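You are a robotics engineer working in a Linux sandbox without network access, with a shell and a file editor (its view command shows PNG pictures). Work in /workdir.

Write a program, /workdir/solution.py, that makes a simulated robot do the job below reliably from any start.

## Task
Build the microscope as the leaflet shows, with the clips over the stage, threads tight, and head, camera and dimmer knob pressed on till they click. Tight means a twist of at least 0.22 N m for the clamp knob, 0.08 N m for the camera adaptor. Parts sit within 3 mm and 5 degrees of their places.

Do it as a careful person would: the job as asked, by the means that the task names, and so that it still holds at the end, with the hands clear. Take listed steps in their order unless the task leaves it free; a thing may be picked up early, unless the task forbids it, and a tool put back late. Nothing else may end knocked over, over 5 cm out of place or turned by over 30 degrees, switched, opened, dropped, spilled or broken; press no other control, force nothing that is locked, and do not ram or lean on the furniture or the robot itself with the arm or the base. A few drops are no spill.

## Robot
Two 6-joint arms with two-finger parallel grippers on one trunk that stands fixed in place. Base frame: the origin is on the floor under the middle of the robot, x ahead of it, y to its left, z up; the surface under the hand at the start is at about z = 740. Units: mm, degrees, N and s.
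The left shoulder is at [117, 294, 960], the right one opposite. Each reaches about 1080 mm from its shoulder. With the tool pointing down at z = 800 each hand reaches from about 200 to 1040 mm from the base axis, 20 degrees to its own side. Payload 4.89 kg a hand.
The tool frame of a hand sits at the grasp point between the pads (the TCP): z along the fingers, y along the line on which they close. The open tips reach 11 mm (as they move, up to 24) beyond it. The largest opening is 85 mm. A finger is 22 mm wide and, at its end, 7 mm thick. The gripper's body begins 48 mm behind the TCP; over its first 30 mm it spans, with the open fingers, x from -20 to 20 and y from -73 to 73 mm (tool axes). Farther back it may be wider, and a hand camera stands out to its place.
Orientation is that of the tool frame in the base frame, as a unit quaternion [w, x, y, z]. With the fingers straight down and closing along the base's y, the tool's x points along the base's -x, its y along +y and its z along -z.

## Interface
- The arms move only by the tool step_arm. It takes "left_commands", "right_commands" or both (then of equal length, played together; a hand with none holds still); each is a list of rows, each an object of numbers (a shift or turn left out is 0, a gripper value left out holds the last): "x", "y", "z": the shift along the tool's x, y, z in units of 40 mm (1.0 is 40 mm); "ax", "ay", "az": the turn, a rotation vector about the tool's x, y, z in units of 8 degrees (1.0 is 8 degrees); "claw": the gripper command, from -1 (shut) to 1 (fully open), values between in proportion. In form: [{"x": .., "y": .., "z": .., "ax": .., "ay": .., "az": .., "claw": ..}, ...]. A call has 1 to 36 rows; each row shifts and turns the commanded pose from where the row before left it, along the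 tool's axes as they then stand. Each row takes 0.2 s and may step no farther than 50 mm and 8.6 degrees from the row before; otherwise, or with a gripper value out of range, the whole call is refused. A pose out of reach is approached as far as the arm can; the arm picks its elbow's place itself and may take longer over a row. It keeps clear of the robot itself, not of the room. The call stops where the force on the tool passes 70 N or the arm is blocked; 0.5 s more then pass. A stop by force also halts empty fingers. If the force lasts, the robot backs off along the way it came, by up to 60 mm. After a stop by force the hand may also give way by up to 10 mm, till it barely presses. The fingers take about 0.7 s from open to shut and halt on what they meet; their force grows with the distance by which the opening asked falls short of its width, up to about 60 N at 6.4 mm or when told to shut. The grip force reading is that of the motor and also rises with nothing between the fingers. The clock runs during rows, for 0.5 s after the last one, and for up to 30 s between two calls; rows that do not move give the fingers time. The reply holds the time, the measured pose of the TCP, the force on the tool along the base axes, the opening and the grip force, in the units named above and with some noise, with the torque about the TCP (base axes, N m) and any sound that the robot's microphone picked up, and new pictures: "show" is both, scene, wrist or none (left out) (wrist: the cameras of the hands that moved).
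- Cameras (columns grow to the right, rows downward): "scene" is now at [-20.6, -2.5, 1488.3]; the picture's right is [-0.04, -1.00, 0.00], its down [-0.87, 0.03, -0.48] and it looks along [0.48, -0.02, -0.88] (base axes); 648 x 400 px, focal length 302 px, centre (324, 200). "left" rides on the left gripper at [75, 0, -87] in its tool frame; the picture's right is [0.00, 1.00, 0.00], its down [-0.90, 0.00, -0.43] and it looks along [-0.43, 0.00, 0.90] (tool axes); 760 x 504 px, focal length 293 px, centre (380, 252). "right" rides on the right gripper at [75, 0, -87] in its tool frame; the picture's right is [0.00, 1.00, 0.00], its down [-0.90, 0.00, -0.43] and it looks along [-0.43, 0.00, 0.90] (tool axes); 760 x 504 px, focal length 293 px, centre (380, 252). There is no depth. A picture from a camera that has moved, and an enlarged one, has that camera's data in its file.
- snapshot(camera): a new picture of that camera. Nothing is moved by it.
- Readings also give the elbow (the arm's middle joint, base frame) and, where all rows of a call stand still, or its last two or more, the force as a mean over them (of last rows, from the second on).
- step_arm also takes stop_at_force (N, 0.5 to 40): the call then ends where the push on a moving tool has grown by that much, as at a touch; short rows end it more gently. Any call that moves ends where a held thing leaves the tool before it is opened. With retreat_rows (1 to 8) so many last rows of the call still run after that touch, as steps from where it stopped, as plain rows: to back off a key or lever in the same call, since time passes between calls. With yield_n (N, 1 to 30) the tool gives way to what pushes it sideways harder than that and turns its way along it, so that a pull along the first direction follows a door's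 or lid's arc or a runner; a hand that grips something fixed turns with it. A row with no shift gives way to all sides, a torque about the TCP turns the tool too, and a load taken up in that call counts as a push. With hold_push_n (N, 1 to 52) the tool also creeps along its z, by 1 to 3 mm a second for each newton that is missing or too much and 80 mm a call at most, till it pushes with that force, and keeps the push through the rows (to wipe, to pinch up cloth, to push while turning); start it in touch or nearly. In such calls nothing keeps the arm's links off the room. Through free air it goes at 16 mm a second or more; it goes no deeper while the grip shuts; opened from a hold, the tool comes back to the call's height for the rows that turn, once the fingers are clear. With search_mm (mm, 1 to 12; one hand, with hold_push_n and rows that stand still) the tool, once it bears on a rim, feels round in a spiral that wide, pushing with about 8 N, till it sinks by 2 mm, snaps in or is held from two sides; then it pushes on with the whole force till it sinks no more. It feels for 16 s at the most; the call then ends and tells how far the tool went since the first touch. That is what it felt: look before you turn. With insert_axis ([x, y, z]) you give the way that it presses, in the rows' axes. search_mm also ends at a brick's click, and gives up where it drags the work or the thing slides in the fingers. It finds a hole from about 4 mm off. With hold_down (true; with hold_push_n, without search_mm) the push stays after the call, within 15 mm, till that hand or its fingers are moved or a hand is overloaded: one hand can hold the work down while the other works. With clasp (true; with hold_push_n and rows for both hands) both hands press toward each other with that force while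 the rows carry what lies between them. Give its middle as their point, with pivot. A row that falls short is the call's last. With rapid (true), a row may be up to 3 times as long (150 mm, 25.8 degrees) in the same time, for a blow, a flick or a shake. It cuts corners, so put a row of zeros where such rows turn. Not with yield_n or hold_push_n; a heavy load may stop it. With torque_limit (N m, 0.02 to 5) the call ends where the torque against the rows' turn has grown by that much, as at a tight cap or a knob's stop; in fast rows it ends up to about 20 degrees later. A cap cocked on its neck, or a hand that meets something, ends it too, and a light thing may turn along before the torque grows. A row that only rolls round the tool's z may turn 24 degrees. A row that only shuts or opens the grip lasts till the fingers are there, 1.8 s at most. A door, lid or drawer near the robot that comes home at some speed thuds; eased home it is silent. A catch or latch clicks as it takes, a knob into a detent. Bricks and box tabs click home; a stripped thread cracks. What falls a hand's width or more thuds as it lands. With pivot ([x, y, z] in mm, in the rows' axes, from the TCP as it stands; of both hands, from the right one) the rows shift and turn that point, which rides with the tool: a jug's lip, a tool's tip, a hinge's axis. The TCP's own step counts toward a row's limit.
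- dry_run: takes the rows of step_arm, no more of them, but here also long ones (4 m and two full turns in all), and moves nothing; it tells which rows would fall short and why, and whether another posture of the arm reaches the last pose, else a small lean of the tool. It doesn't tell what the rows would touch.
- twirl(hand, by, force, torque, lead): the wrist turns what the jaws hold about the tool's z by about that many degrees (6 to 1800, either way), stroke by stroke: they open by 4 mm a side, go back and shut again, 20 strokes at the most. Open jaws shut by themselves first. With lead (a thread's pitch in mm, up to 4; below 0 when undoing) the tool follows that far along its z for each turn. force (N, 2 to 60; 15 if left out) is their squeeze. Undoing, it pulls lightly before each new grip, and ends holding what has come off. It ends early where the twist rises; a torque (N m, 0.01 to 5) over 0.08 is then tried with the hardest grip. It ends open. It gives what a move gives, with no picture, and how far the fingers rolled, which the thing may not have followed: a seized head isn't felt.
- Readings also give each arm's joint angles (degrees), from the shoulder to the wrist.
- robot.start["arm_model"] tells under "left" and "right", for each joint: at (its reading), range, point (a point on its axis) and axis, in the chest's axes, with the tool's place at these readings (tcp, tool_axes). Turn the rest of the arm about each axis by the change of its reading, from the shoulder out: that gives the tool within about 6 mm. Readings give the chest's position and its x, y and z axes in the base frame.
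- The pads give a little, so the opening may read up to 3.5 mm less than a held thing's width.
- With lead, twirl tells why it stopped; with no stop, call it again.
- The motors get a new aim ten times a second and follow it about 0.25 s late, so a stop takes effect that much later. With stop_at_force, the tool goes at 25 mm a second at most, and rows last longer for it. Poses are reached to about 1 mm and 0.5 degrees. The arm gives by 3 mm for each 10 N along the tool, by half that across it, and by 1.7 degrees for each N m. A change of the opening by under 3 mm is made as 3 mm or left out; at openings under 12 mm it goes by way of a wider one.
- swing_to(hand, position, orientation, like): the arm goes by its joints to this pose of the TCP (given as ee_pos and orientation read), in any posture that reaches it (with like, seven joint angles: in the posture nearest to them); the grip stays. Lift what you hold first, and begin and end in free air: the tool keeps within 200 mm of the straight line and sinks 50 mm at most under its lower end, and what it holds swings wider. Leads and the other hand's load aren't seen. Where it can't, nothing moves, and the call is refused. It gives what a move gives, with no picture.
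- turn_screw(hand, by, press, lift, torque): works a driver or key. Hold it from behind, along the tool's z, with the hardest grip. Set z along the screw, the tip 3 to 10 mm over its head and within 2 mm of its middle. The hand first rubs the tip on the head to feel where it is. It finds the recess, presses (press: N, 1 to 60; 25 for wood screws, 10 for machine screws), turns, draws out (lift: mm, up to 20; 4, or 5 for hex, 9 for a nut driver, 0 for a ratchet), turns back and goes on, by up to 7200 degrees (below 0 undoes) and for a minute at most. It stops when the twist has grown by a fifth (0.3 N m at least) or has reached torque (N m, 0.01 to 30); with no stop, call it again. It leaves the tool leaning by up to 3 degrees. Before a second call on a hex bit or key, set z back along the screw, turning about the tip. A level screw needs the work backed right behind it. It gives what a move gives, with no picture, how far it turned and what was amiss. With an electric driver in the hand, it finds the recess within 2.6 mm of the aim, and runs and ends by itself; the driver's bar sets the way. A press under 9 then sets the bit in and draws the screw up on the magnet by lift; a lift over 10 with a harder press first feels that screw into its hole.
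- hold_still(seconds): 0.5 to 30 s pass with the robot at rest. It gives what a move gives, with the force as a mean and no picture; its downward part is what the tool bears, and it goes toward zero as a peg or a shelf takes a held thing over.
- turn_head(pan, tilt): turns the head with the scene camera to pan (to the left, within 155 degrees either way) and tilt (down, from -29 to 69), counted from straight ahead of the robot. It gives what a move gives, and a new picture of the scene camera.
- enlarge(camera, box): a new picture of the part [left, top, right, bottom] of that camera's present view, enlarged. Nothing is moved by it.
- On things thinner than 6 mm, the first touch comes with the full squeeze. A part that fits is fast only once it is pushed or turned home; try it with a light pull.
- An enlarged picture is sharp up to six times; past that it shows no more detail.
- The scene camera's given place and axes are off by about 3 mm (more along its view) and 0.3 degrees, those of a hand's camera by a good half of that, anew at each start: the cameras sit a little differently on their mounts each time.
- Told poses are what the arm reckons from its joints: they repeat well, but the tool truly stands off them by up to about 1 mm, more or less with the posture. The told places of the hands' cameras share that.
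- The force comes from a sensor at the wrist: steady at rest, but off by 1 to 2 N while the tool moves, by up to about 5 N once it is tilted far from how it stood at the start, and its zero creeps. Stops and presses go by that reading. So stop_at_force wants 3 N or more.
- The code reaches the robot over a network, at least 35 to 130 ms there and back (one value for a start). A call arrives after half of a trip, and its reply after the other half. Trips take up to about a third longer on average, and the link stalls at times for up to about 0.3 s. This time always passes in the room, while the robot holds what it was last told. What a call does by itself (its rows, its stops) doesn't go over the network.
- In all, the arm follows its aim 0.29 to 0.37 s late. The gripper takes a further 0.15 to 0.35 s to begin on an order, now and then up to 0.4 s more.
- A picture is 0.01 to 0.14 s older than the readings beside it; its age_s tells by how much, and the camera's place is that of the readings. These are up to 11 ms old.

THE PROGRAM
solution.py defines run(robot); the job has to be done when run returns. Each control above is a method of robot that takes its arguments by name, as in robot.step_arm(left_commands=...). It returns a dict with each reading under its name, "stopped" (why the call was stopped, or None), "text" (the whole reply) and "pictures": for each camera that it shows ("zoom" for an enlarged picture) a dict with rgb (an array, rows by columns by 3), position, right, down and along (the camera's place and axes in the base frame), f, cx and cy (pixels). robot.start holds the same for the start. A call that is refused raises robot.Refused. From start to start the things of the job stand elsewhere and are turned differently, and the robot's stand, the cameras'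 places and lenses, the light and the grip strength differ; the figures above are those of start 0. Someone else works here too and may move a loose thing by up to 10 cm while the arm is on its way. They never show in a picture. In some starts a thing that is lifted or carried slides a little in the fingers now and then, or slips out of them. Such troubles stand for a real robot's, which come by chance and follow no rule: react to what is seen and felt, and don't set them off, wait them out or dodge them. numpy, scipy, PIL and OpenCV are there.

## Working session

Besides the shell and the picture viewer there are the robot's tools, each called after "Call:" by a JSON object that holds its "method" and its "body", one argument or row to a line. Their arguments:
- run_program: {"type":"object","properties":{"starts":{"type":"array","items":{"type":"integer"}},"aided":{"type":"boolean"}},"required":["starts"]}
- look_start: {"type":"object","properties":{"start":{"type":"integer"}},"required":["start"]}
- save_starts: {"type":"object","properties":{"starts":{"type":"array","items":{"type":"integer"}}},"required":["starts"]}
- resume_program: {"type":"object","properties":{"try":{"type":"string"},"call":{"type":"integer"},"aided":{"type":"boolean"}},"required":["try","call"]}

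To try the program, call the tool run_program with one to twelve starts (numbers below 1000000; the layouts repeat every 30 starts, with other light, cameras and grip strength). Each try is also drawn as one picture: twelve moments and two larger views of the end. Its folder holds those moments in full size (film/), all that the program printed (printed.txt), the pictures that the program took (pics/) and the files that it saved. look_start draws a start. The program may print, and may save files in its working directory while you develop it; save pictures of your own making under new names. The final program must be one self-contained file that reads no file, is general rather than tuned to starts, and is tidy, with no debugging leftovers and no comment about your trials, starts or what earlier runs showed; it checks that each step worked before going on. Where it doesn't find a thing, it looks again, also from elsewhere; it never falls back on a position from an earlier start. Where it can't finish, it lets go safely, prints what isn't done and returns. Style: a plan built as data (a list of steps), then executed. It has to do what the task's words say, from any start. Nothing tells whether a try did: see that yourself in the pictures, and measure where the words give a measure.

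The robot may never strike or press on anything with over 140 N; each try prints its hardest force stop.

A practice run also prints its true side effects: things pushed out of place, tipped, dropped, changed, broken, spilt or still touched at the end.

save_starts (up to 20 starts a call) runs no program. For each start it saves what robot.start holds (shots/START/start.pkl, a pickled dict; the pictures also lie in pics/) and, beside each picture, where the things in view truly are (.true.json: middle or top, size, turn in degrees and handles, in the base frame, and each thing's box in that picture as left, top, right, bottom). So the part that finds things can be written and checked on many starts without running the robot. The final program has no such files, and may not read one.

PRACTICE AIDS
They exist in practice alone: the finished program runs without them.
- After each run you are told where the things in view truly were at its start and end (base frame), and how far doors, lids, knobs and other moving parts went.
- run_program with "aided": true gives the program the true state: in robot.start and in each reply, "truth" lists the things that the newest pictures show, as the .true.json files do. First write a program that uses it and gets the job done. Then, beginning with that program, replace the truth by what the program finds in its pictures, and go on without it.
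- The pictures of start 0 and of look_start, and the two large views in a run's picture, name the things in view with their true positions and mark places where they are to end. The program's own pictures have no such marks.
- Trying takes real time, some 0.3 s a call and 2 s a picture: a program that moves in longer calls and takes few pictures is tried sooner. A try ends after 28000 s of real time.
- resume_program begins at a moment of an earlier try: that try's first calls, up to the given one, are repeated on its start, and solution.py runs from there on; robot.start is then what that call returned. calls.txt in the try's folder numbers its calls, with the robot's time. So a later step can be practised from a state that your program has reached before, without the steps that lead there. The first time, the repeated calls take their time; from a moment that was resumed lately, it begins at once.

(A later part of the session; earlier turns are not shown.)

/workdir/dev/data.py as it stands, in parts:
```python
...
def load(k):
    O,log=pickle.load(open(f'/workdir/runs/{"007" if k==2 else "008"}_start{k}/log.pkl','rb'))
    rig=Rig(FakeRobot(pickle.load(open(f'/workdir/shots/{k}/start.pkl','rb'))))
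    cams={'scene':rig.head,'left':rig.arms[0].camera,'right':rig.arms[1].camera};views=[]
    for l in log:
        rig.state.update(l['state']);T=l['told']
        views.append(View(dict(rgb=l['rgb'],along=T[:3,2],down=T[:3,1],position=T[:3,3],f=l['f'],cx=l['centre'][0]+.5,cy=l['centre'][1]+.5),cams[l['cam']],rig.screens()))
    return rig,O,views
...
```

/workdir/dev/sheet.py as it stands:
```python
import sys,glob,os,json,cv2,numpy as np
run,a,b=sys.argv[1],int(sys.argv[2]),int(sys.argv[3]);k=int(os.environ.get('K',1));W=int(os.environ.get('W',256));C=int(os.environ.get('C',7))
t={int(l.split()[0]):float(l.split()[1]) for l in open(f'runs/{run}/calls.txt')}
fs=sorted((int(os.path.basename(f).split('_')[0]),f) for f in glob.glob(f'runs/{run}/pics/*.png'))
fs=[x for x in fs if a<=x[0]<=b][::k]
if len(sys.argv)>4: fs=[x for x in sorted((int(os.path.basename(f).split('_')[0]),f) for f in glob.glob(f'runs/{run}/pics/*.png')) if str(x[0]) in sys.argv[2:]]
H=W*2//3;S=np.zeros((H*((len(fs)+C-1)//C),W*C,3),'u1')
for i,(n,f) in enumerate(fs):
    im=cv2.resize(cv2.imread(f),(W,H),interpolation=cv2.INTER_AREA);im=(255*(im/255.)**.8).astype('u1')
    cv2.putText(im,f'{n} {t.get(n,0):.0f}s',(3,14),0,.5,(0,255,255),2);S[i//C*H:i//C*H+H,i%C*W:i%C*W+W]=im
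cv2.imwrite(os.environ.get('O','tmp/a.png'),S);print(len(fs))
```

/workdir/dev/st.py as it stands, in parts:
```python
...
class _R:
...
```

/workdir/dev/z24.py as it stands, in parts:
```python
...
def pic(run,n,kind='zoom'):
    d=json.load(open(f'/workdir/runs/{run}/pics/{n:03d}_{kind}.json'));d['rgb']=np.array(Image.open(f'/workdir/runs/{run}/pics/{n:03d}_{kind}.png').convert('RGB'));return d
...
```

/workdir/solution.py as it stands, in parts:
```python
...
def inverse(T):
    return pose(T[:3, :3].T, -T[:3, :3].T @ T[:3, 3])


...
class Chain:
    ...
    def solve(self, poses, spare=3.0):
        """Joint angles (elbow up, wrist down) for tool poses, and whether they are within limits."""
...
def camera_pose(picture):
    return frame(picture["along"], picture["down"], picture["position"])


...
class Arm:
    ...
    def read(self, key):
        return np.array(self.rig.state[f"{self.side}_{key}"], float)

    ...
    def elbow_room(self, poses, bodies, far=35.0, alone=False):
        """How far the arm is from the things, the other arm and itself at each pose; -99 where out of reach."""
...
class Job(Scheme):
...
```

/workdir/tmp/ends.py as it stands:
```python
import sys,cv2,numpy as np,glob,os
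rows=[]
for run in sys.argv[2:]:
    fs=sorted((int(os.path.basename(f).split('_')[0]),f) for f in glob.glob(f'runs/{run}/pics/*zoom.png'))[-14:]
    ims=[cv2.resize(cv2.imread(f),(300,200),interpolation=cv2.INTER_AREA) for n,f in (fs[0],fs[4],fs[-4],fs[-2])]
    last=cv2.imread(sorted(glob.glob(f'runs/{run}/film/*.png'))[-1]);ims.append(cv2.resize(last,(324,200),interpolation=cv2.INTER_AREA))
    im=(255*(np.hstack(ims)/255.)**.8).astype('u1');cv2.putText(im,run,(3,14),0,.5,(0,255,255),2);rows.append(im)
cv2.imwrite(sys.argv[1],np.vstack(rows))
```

View /workdir/tmp/ends29.png

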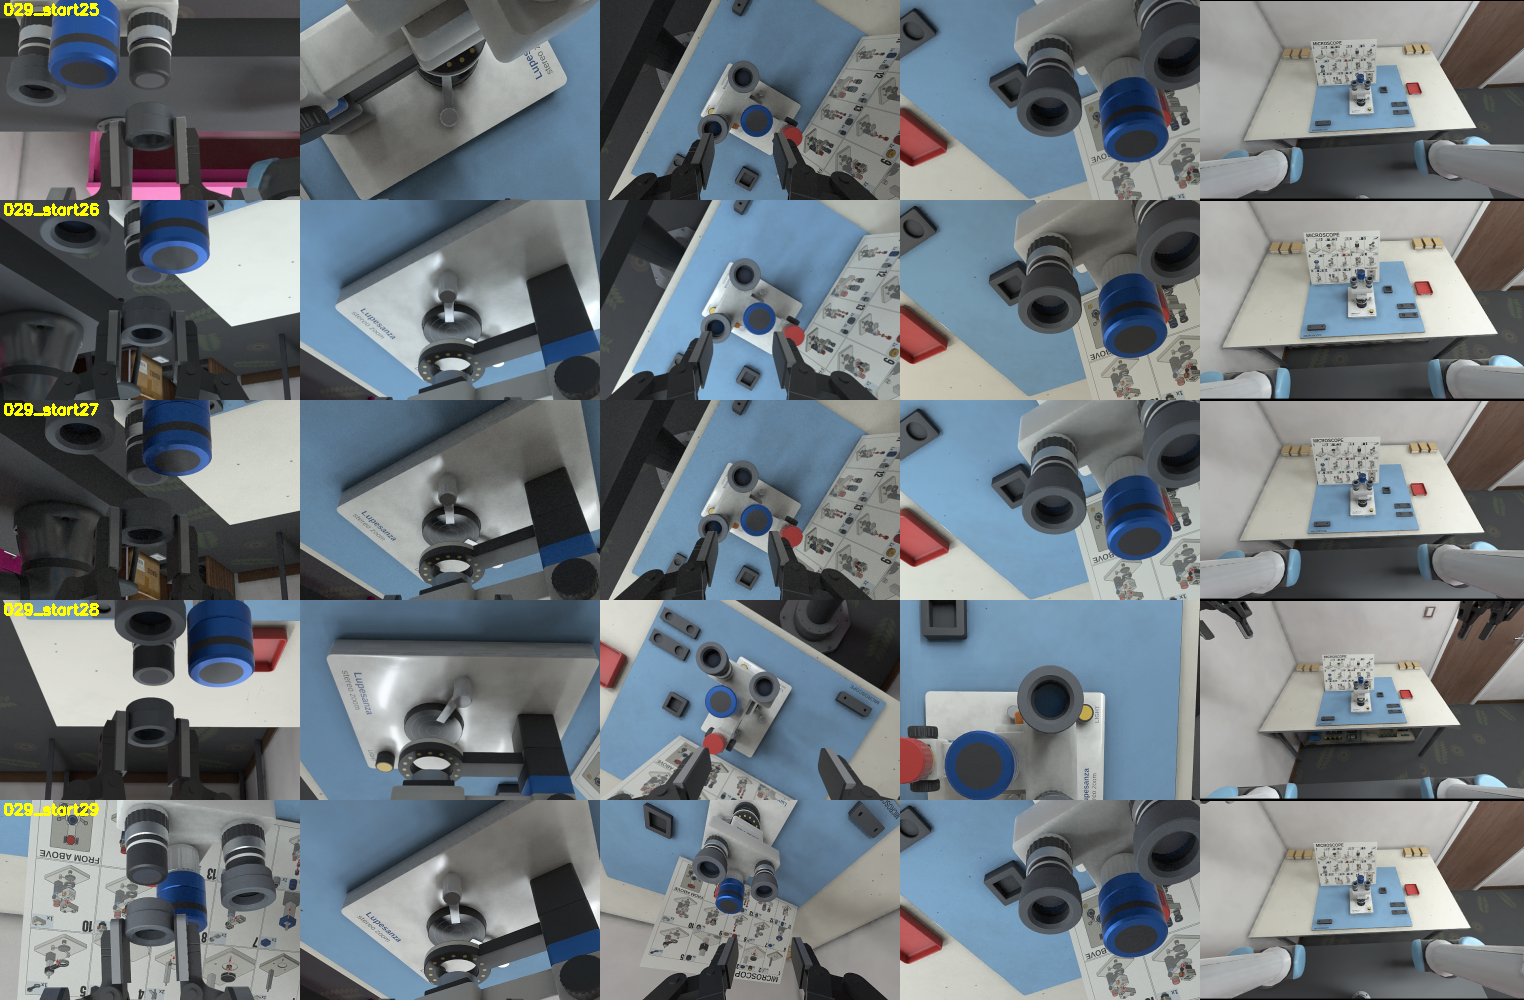

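Call:
{"method": "run_program", "body": {
  "starts": [101,109,114,123,137]
}}

```text
start 101: the program ran to its end; ended at 2336 s after 1004 calls; force stops 0; side effects: none; picture: runs/030_start101/film.png
truly, at the start (base frame, mm): stage plate middle [361.0, 110.0, 756.0], turned -136.0 degrees; stage clip middle [475.0, 304.0, 756.0], turned 114.0 degrees; stage clip middle [470.0, 167.0, 756.0], turned 128.0 degrees; long spacer middle [507.0, -121.0, 770.0], turned -166.0 degrees; short spacer middle [535.0, 150.0, 758.0], turned -90.0 degrees; ring light middle [566.0, 230.0, 764.0], turned -90.0 degrees; focus arm middle [567.0, 303.0, 768.0], turned -90.0 degrees; column washer middle [622.0, 142.0, 754.0], turned -95.0 degrees; zoom body middle [434.0, -106.0, 787.0], turned -65.0 degrees; eye tube middle [456.0, -337.0, 754.0], turned -4.0 degrees; eyepiece middle [385.0, -262.0, 768.0], turned 171.0 degrees; eye cup middle [326.0, -161.0, 759.0], turned 82.0 degrees; eye tube middle [576.0, -182.0, 769.0], turned 165.0 degrees; eyepiece middle [586.0, -232.0, 768.0], turned 130.0 degrees; eye cup middle [323.0, -265.0, 759.0], turned -76.0 degrees; dimmer knob middle [434.0, 141.0, 757.0], turned 158.0 degrees
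truly, at the end (base frame, mm): stage plate middle [495.0, 25.0, 774.0], turned -136.0 degrees; stage clip middle [513.0, -10.0, 776.0], turned 26.0 degrees; stage clip middle [513.0, 60.0, 776.0], turned 154.0 degrees; long spacer middle [590.0, 25.0, 792.0], turned -180.0 degrees; short spacer middle [590.0, 25.0, 848.0], turned -90.0 degrees; ring light middle [536.0, 25.0, 826.0], turned -90.0 degrees; focus arm middle [538.0, 25.0, 874.0], turned -90.0 degrees; column washer middle [590.0, 25.0, 896.0], turned -71.0 degrees; zoom body middle [495.0, 20.0, 871.0], turned -89.0 degrees; eye tube middle [479.0, -9.0, 941.0], turned -13.0 degrees; eyepiece middle [479.0, -9.0, 963.0], turned 165.0 degrees; eye cup middle [479.0, 59.0, 982.0], turned -20.0 degrees; eye tube middle [479.0, 59.0, 941.0], turned 151.0 degrees; eyepiece middle [479.0, 59.0, 963.0], turned 134.0 degrees; eye cup middle [479.0, -9.0, 982.0], turned -71.0 degrees; dimmer knob middle [440.0, -25.0, 780.0], turned 153.0 degrees
The microscope is built.

start 109: the program ran to its end; ended at 1899 s after 779 calls; force stops 0; side effects: none; picture: runs/030_start109/film.png
truly, at the start (base frame, mm): stage plate middle [358.0, 174.0, 756.0], turned 64.0 degrees; stage clip middle [308.0, 328.0, 756.0], turned -167.0 degrees; stage clip middle [280.0, 59.0, 753.0], turned -43.0 degrees; long spacer middle [403.0, 308.0, 770.0], turned 95.0 degrees; short spacer middle [283.0, 250.0, 758.0], turned -31.0 degrees; ring light middle [490.0, 162.0, 764.0], turned -90.0 degrees; focus arm middle [528.0, 323.0, 768.0], turned 81.0 degrees; column washer middle [401.0, 254.0, 754.0], turned -161.0 degrees; zoom body middle [395.0, -121.0, 787.0], turned -90.0 degrees; eye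 tube middle [470.0, -149.0, 769.0], turned -19.0 degrees; eyepiece middle [296.0, -266.0, 768.0], turned -71.0 degrees; eye cup middle [263.0, -216.0, 756.0], turned -92.0 degrees; eye tube middle [636.0, -270.0, 769.0], turned -152.0 degrees; eyepiece middle [397.0, -374.0, 753.0], turned -47.0 degrees; eye cup middle [476.0, -93.0, 759.0], turned 62.0 degrees; dimmer knob middle [336.0, -102.0, 757.0], turned -132.0 degrees
truly, at the end (base frame, mm): stage plate middle [445.0, 25.0, 774.0], turned 57.0 degrees; stage clip middle [462.0, -11.0, 776.0], turned 28.0 degrees; stage clip middle [463.0, 60.0, 776.0], turned 153.0 degrees; long spacer middle [540.0, 25.0, 792.0], turned 90.0 degrees; ring light middle [486.0, 25.0, 826.0], turned -90.0 degrees; focus arm middle [488.0, 25.0, 874.0], turned -90.0 degrees; column washer middle [541.0, 25.0, 896.0], turned -141.0 degrees; zoom body middle [445.0, 19.0, 871.0], turned -90.0 degrees; eye tube middle [428.0, 59.0, 941.0], turned -21.0 degrees; eyepiece middle [428.0, 58.0, 963.0], turned -77.0 degrees; eye cup middle [430.0, -10.0, 982.0], turned -86.0 degrees; eye tube middle [430.0, -10.0, 941.0], turned -147.0 degrees; eyepiece middle [429.0, -9.0, 963.0], turned -82.0 degrees; eye cup middle [428.0, 58.0, 982.0], turned 61.0 degrees; dimmer knob middle [390.0, -25.0, 780.0], turned -136.0 degrees; clamp knob middle [540.0, 25.0, 910.0], turned 132.0 degrees
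The microscope is built.

start 114: the program ran to its end; ended at 2561 s after 1015 calls; force stops 0; side effects: none; picture: runs/030_start114/film.png
truly, at the start (base frame, mm): stage plate middle [252.0, 165.0, 756.0], turned -88.0 degrees; stage clip middle [328.0, 293.0, 756.0], turned -44.0 degrees; stage clip middle [307.0, 240.0, 756.0], turned 33.0 degrees; long spacer middle [267.0, -92.0, 770.0], turned -69.0 degrees; short spacer middle [441.0, -94.0, 758.0], turned 9.0 degrees; ring light middle [466.0, 230.0, 764.0], turned -90.0 degrees; focus arm middle [458.0, 336.0, 768.0], turned -84.0 degrees; column washer middle [447.0, 145.0, 754.0], turned 115.0 degrees; zoom body middle [258.0, -323.0, 765.0], turned -81.0 degrees; eye tube middle [497.0, -202.0, 769.0], turned 108.0 degrees; eyepiece middle [335.0, -365.0, 758.0], turned 78.0 degrees; eye cup middle [265.0, 92.0, 759.0], turned 151.0 degrees; eye tube middle [340.0, -120.0, 769.0], turned -131.0 degrees; eyepiece middle [263.0, -34.0, 768.0], turned -138.0 degrees; eye cup middle [428.0, -151.0, 759.0], turned 6.0 degrees; dimmer knob middle [210.0, 8.0, 750.0], turned 85.0 degrees
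truly, at the end (base frame, mm): stage plate middle [395.0, 24.0, 774.0], turned -94.0 degrees; stage clip middle [414.0, 59.0, 776.0], turned 156.0 degrees; stage clip middle [413.0, -11.0, 776.0], turned 26.0 degrees; long spacer middle [490.0, 23.0, 792.0], turned -90.0 degrees; short spacer middle [490.0, 23.0, 848.0], turned 0.0 degrees; ring light middle [437.0, 24.0, 826.0], turned -91.0 degrees; focus arm middle [438.0, 24.0, 874.0], turned -91.0 degrees; column washer middle [491.0, 23.0, 896.0], turned 109.0 degrees; zoom body middle [396.0, 19.0, 871.0], turned -90.0 degrees; eye tube middle [379.0, -10.0, 941.0], turned 112.0 degrees; eyepiece middle [379.0, -10.0, 963.0], turned 14.0 degrees; eye cup middle [379.0, 59.0, 982.0], turned 151.0 degrees; eye tube middle [379.0, 58.0, 941.0], turned -133.0 degrees; eyepiece middle [379.0, 59.0, 963.0], turned -145.0 degrees; eye cup middle [379.0, -10.0, 982.0], turned 3.0 degrees; dimmer knob middle [340.0, -25.0, 780.0], turned 132.0 degrees
The microscope is built.

start 123: the program ran to its end; ended at 558 s after 279 calls; force stops 0; side effects: none; picture: runs/030_start123/film.png
truly, at the start (base frame, mm): stage plate middle [379.0, 60.0, 756.0], turned 166.0 degrees; stage clip middle [380.0, 264.0, 746.0], turned 40.0 degrees; stage clip middle [498.0, 191.0, 756.0], turned -179.0 degrees; long spacer middle [389.0, -19.0, 770.0], turned -119.0 degrees; short spacer middle [628.0, 41.0, 758.0], turned -72.0 degrees; ring light middle [616.0, 130.0, 764.0], turned -90.0 degrees; focus arm middle [630.0, 244.0, 768.0], turned 47.0 degrees; column washer middle [506.0, 98.0, 754.0], turned -143.0 degrees; zoom body middle [403.0, -112.0, 787.0], turned 61.0 degrees; eye tube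 middle [725.0, -315.0, 769.0], turned 6.0 degrees; eyepiece middle [625.0, -327.0, 768.0], turned 9.0 degrees; eye cup middle [362.0, -355.0, 756.0], turned 161.0 degrees; eye tube middle [394.0, -280.0, 769.0], turned 160.0 degrees; eyepiece middle [460.0, -437.0, 753.0], turned 15.0 degrees; eye cup middle [486.0, -216.0, 759.0], turned 149.0 degrees; dimmer knob middle [556.0, -255.0, 757.0], turned 98.0 degrees
truly, at the end (base frame, mm): stage plate middle [564.0, -66.0, 774.0], turned 145.0 degrees; stage clip middle [559.0, -115.0, 776.0], turned 71.0 degrees; stage clip middle [590.0, -37.0, 776.0], turned 140.0 degrees; long spacer middle [389.0, -19.0, 770.0], turned -119.0 degrees; short spacer middle [628.0, 41.0, 758.0], turned -72.0 degrees; ring light middle [617.0, 130.0, 764.0], turned -90.0 degrees; focus arm middle [630.0, 244.0, 768.0], turned 47.0 degrees; column washer middle [506.0, 98.0, 754.0], turned -143.0 degrees; zoom body middle [403.0, -112.0, 787.0], turned 61.0 degrees; eye tube middle [725.0, -315.0, 769.0], turned 6.0 degrees; eyepiece middle [625.0, -327.0, 768.0], turned 9.0 degrees; eye cup middle [362.0, -355.0, 756.0], turned 161.0 degrees; eye tube middle [394.0, -280.0, 769.0], turned 160.0 degrees; eyepiece middle [460.0, -437.0, 753.0], turned 15.0 degrees; eye cup middle [486.0, -216.0, 759.0], turned 149.0 degrees; dimmer knob middle [497.0, -100.0, 780.0], turned 79.0 degrees
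Stopped: there is no clear way for the right hand. Not done: right stage clip, long spacer, ring light, short spacer, focus arm, column washer, clamp knob, zoom body, head, camera adaptor, camera, left eye tube, right eye tube, left eyepiece, right eyepiece, left eye cup, right eye cup.

start 137: the program ran to its end; ended at 1883 s after 759 calls; force stops 0; side effects: none; picture: runs/030_start137/film.png
truly, at the start (base frame, mm): stage plate middle [380.0, 160.0, 756.0], turned -90.0 degrees; stage clip middle [373.0, 395.0, 746.0], turned -89.0 degrees; stage clip middle [326.0, 179.0, 753.0], turned -29.0 degrees; long spacer middle [460.0, -86.0, 770.0], turned 108.0 degrees; short spacer middle [499.0, 160.0, 758.0], turned -15.0 degrees; ring light middle [566.0, 230.0, 764.0], turned -90.0 degrees; focus arm middle [567.0, 303.0, 768.0], turned -90.0 degrees; column washer middle [446.0, 322.0, 754.0], turned 123.0 degrees; zoom body middle [700.0, -190.0, 787.0], turned -61.0 degrees; eye tube middle [331.0, 39.0, 769.0], turned 74.0 degrees; eyepiece middle [452.0, -163.0, 768.0], turned 123.0 degrees; eye cup middle [311.0, -150.0, 756.0], turned -78.0 degrees; eye tube middle [700.0, -270.0, 769.0], turned 26.0 degrees; eyepiece middle [516.0, -148.0, 768.0], turned -24.0 degrees; eye cup middle [314.0, -90.0, 757.0], turned -79.0 degrees; dimmer knob middle [585.0, 152.0, 757.0], turned -92.0 degrees
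truly, at the end (base frame, mm): stage plate middle [496.0, 24.0, 774.0], turned -96.0 degrees; stage clip middle [513.0, -11.0, 776.0], turned 26.0 degrees; stage clip middle [513.0, 59.0, 776.0], turned 150.0 degrees; long spacer middle [590.0, 23.0, 792.0], turned 90.0 degrees; short spacer middle [590.0, 23.0, 848.0], turned 0.0 degrees; ring light middle [537.0, 24.0, 826.0], turned -90.0 degrees; focus arm middle [538.0, 24.0, 874.0], turned -91.0 degrees; column washer middle [591.0, 23.0, 896.0], turned 116.0 degrees; zoom body middle [495.0, 19.0, 871.0], turned -91.0 degrees; eye tube middle [479.0, 58.0, 941.0], turned 67.0 degrees; eyepiece middle [479.0, -10.0, 963.0], turned 123.0 degrees; eye cup middle [479.0, -10.0, 982.0], turned -76.0 degrees; eye tube middle [479.0, -10.0, 941.0], turned 19.0 degrees; eyepiece middle [479.0, 58.0, 963.0], turned -24.0 degrees; eye cup middle [479.0, 58.0, 982.0], turned -118.0 degrees; dimmer knob middle [440.0, -25.0, 780.0], turned -98.0 degrees
The microscope is built.
```

```bash
cd /workdir; cmp solution.py tmp/clean_029.py && echo same; tail -n 75 runs/030_start123/calls.txt | awk '{printf "%s:%s:%s ", $1,$2,substr($4,1,4)}'; echo; ls runs/030_start123/pics/*.png | tail -n 45 | xargs -n1 basename | tr '\n' ' '; W=256 C=6 python dev/sheet.py 030_start123 235 400
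```

```text
same
205:420.9:step 206:422.8:step 207:424.7:step 208:431.0:step 209:431.9:step 210:436.4:step 211:436.5:enla 212:436.6:enla 213:436.9:enla 214:439.8:step 215:442.7:step 216:444.2:step 217:445.9:step 218:447.5:step 219:447.5:enla 220:447.6:enla 221:447.9:enla 222:454.0:step 223:455.8:step 224:455.9:enla 225:459.7:step 226:459.8:enla 227:464.5:step 228:464.6:enla 229:465.8:step 230:467.6:step 231:469.6:step 232:470.5:step 233:473.6:step 234:475.0:step 235:477.1:step 236:478.6:step 237:478.7:enla 238:478.7:enla 239:480.6:step 240:487.4:step 241:487.5:enla 242:487.6:enla 243:489.5:step 244:496.0:step 245:496.0:enla 246:496.1:enla 247:498.0:step 248:504.2:step 249:504.2:enla 250:504.3:enla 251:506.1:step 252:513.6:step 253:513.6:enla 254:513.7:enla 255:515.7:step 256:521.9:step 257:521.9:enla 258:522.0:enla 259:524.8:step 260:531.2:step 261:531.3:enla 262:531.4:enla 263:532.6:step 264:537.7:step 265:537.8:enla 266:537.9:enla 267:538.9:step 268:543.9:step 269:543.9:enla 270:544.0:enla 271:545.1:step 272:550.3:step 273:550.3:enla 274:550.4:enla 275:551.5:step 276:556.7:step 277:556.7:enla 278:556.8:enla 279:557.9:step 
197_zoom.png 198_zoom.png 199_zoom.png 203_zoom.png 205_zoom.png 207_zoom.png 217_zoom.png 218_zoom.png 220_zoom.png 222_zoom.png 227_zoom.png 229_zoom.png 231_zoom.png 237_zoom.png 246_zoom.png 247_zoom.png 248_zoom.png 254_zoom.png 255_zoom.png 256_zoom.png 260_zoom.png 262_zoom.png 264_zoom.png 274_zoom.png 275_zoom.png 278_zoom.png 279_zoom.png 282_zoom.png 283_zoom.png 287_zoom.png 288_zoom.png 291_zoom.png 292_zoom.png 295_zoom.png 296_zoom.png 300_zoom.png 301_zoom.png 304_zoom.png 305_zoom.png 308_zoom.png 309_zoom.png 312_zoom.png 313_zoom.png 316_zoom.png 317_zoom.png 32
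```

View /workdir/runs/030_start123/film.png

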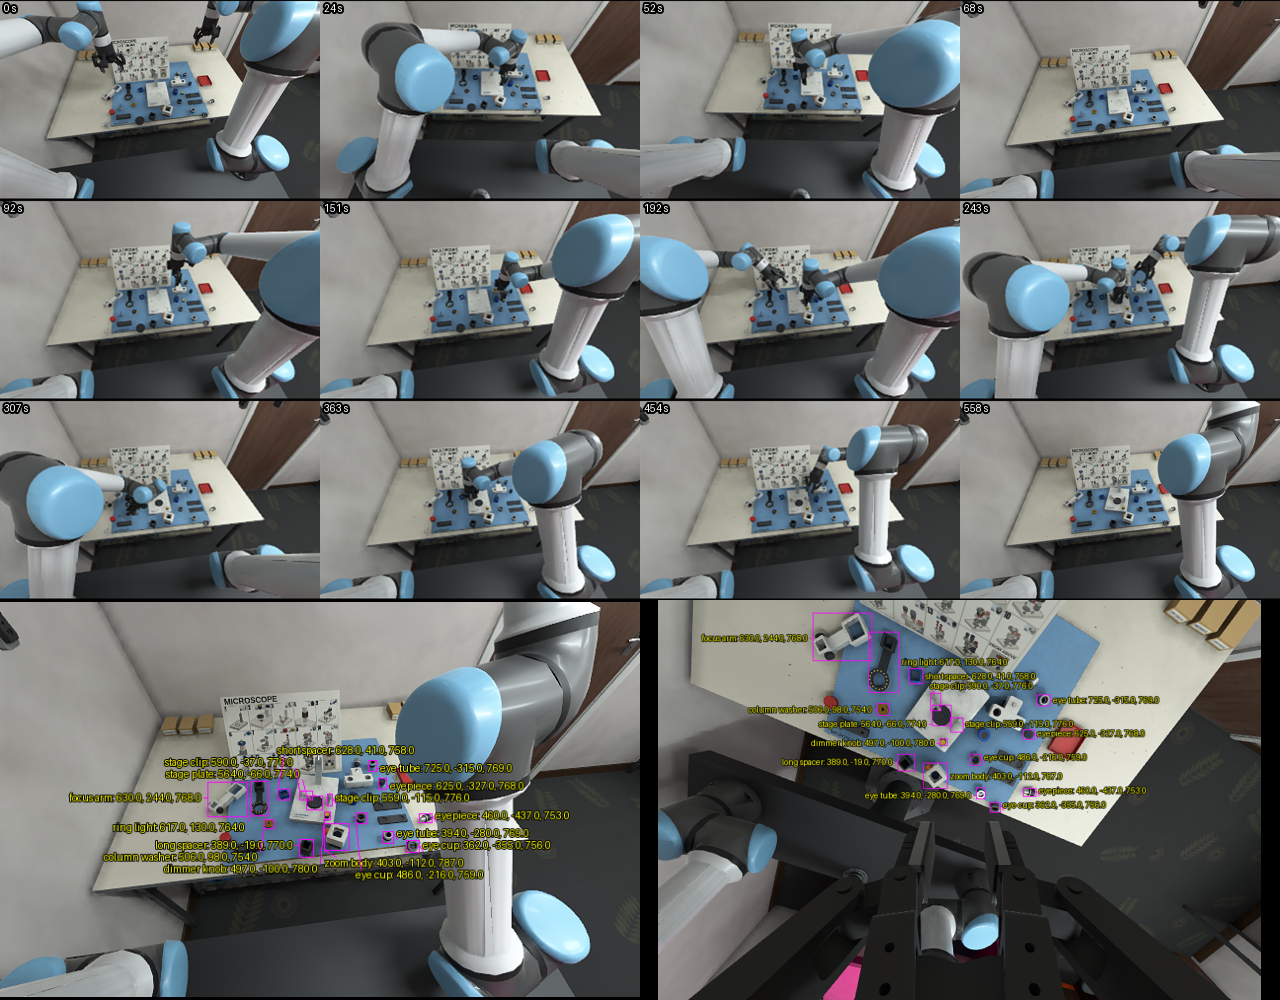

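View /workdir/tmp/a.png

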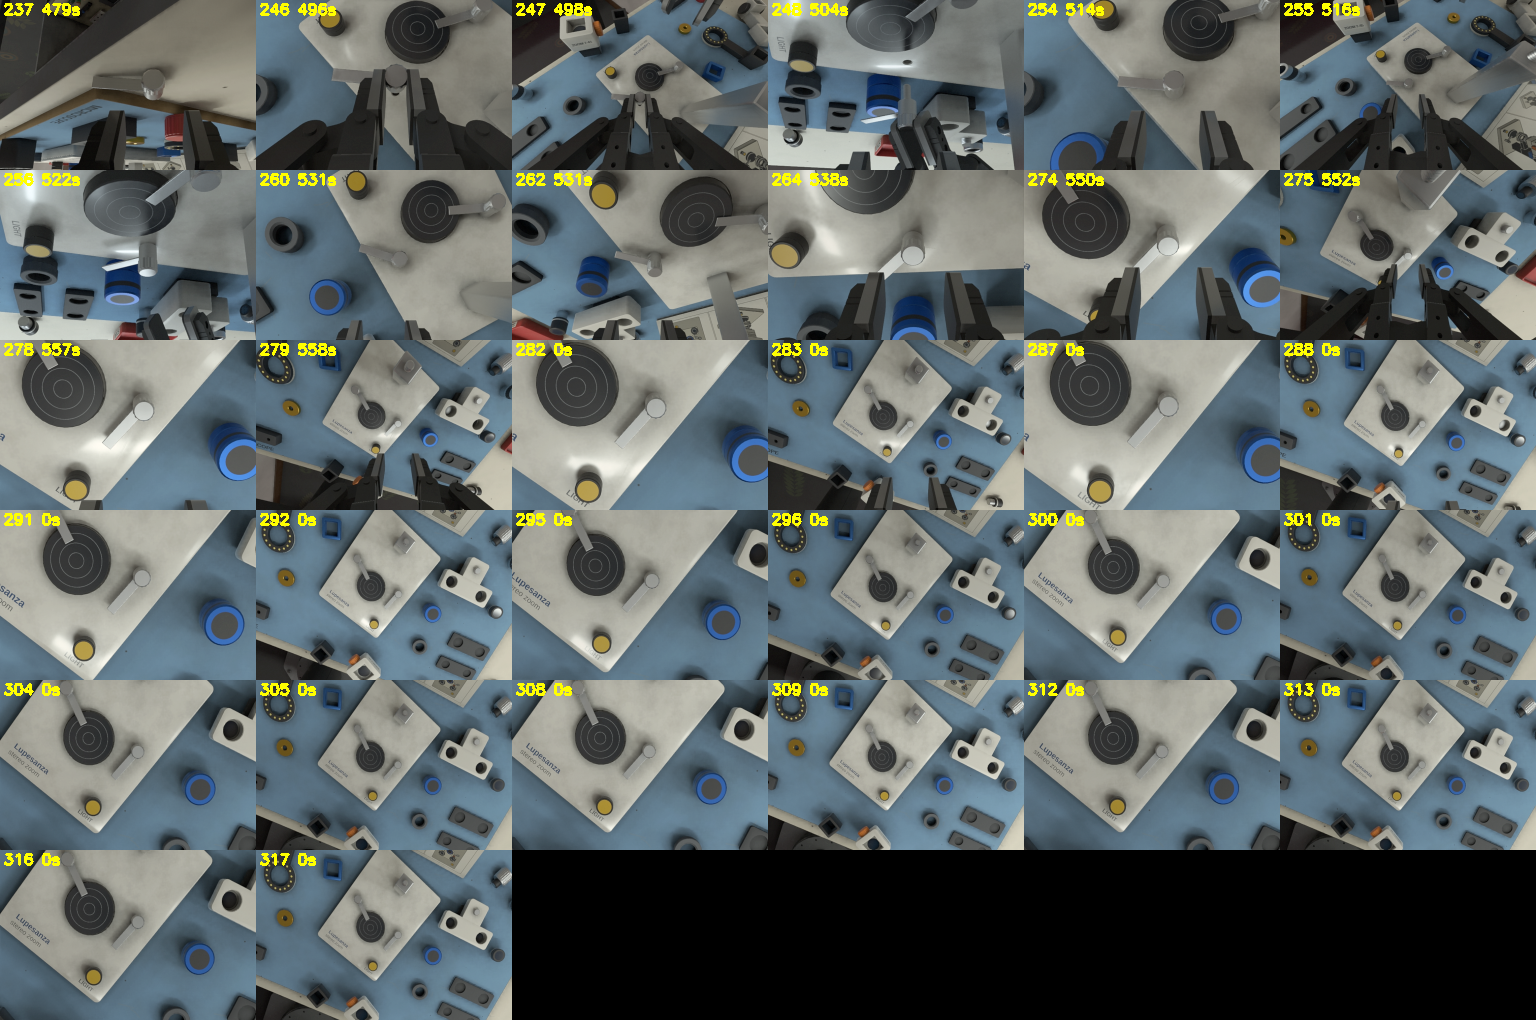

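```bash
cd /workdir && python tmp/ends.py tmp/ends30.png 030_start101 030_start109 030_start114 030_start137; W=220 C=7 O=tmp/b.png python dev/sheet.py 030_start123 105 200; cat > tmp/q.py <<'EOF'
__name__='x';exec(open('/workdir/dev/z24.py').read())
job=Job(_R(pickle.load(open('/workdir/shots/3/start.pkl','rb'))));arm=job.arms[1]
for n in (260,262,264,274,278,291,316):
    T=camera_pose(pic('030_start123',n))@inverse(arm.camera.seat);q,ok=arm.chain.solve(T[None]);print(n,T[:3,3].round(),q[0].round(),ok,arm.elbow_room(T[None],[],alone=True))
print(arm.chain.limits.T)
EOF
OMP_NUM_THREADS=1 timeout 60 python tmp/q.py; cmp solution.py tmp/clean_029.py && echo same
```

```text
30
260 [ 617. -168.  867.] [  7.  31.  90. 104.  78.  35.] [ True] [35.]
262 [ 536. -122.  885.] [ 29.  20. 119. 155. 116.  55.] [ True] [35.]
264 [ 571. -121.  853.] [ 17.  25. 105. 129.  90. 110.] [ True] [35.]
274 [ 573. -117.  856.] [ 19.  24. 106. 132.  92. 175.] [False] [-99.]
278 [ 569. -114.  946.] [ 19.  17. 100. 119.  92. 175.] [False] [-99.]
291 [ 558. -105. 1216.] [ 20.  12.  67.  80.  92. 176.] [False] [-99.]
316 [ 548. -105. 1404.] [ 20.  33.   2.  37.  92. 175.] [False] [-99.]
[[-170.  -95.    2.  -66.   20. -175.]
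 [ 170.  112.  146.  273.  160.  175.]]
same
```

View /workdir/tmp/ends30.png

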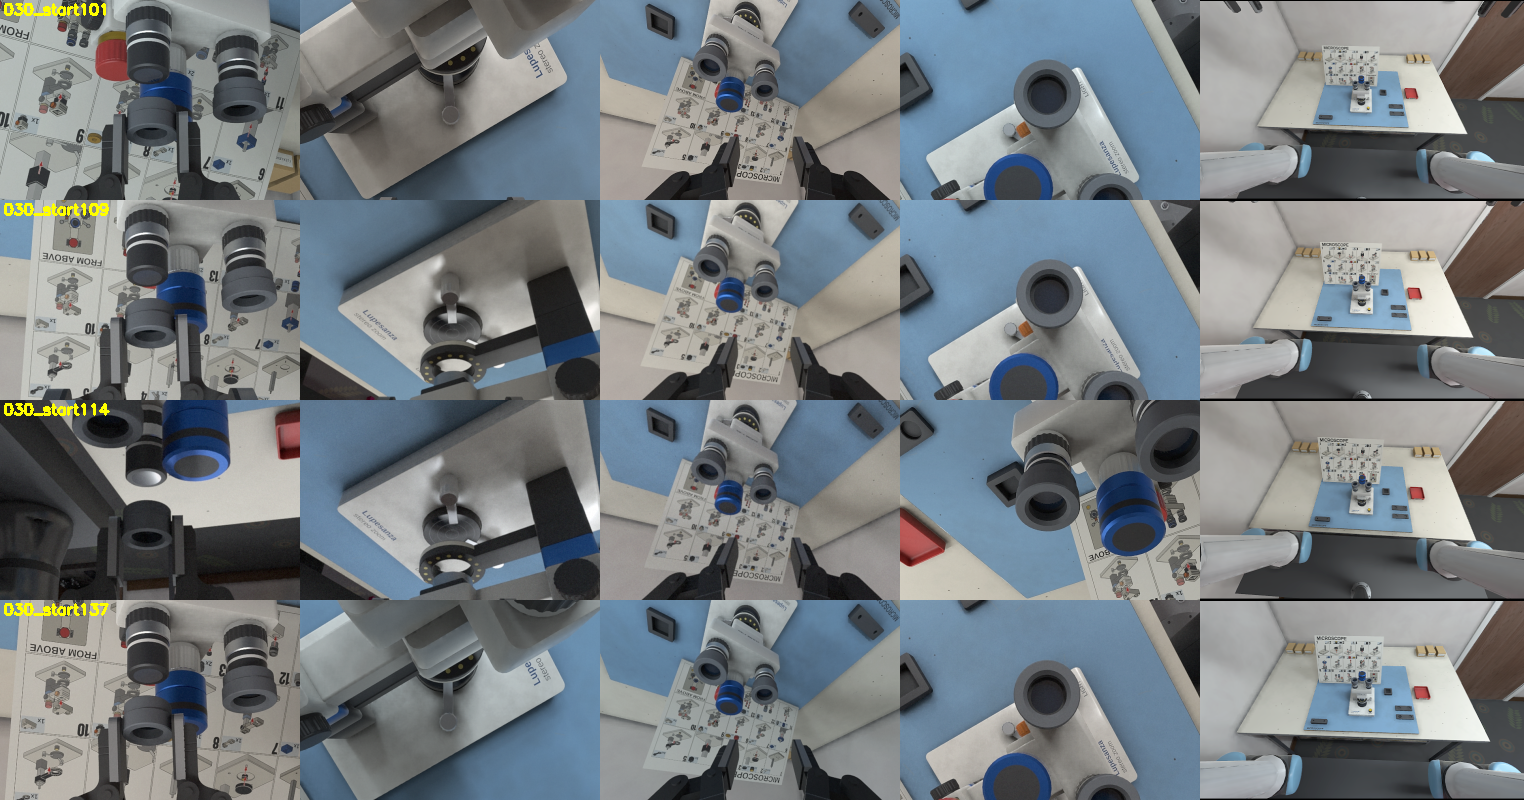

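View /workdir/tmp/b.png

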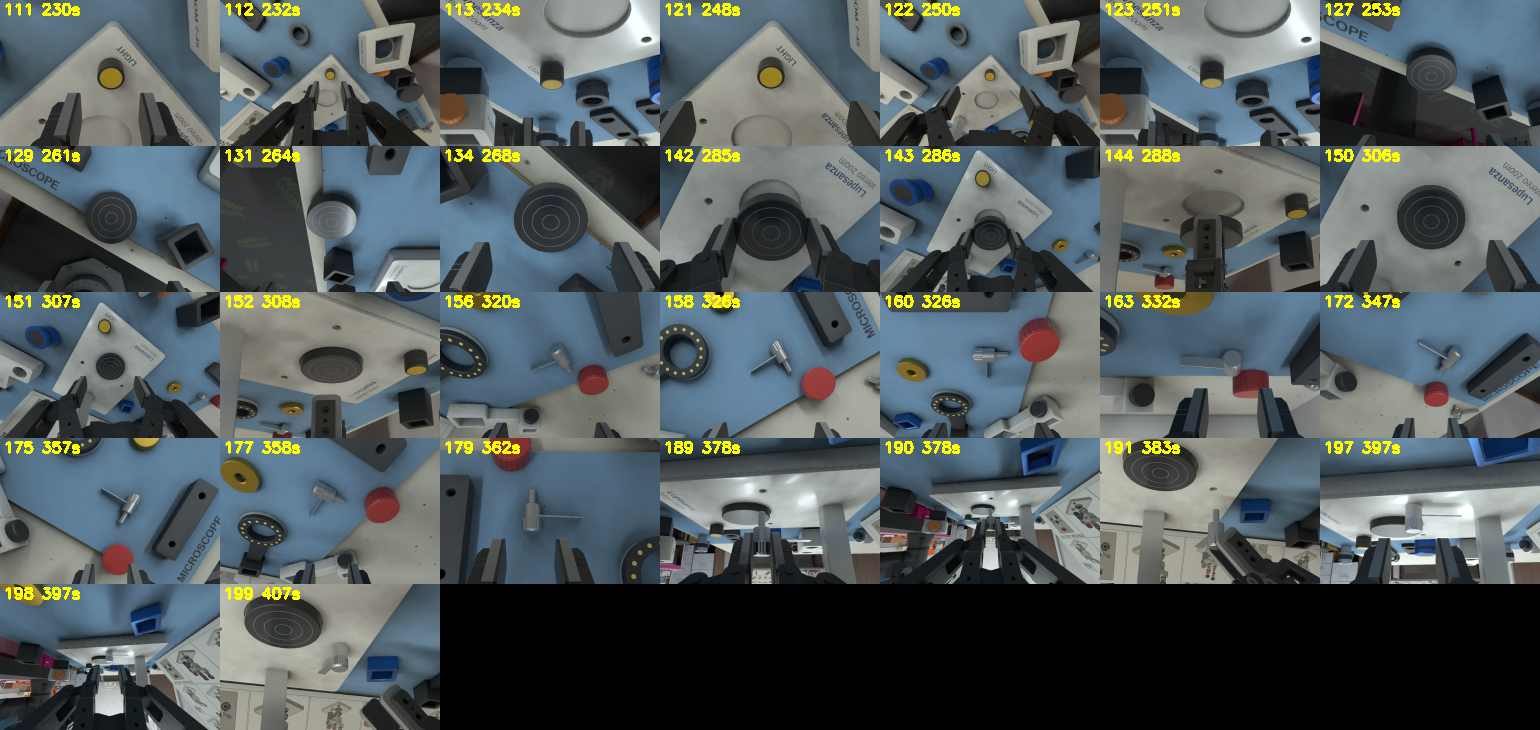

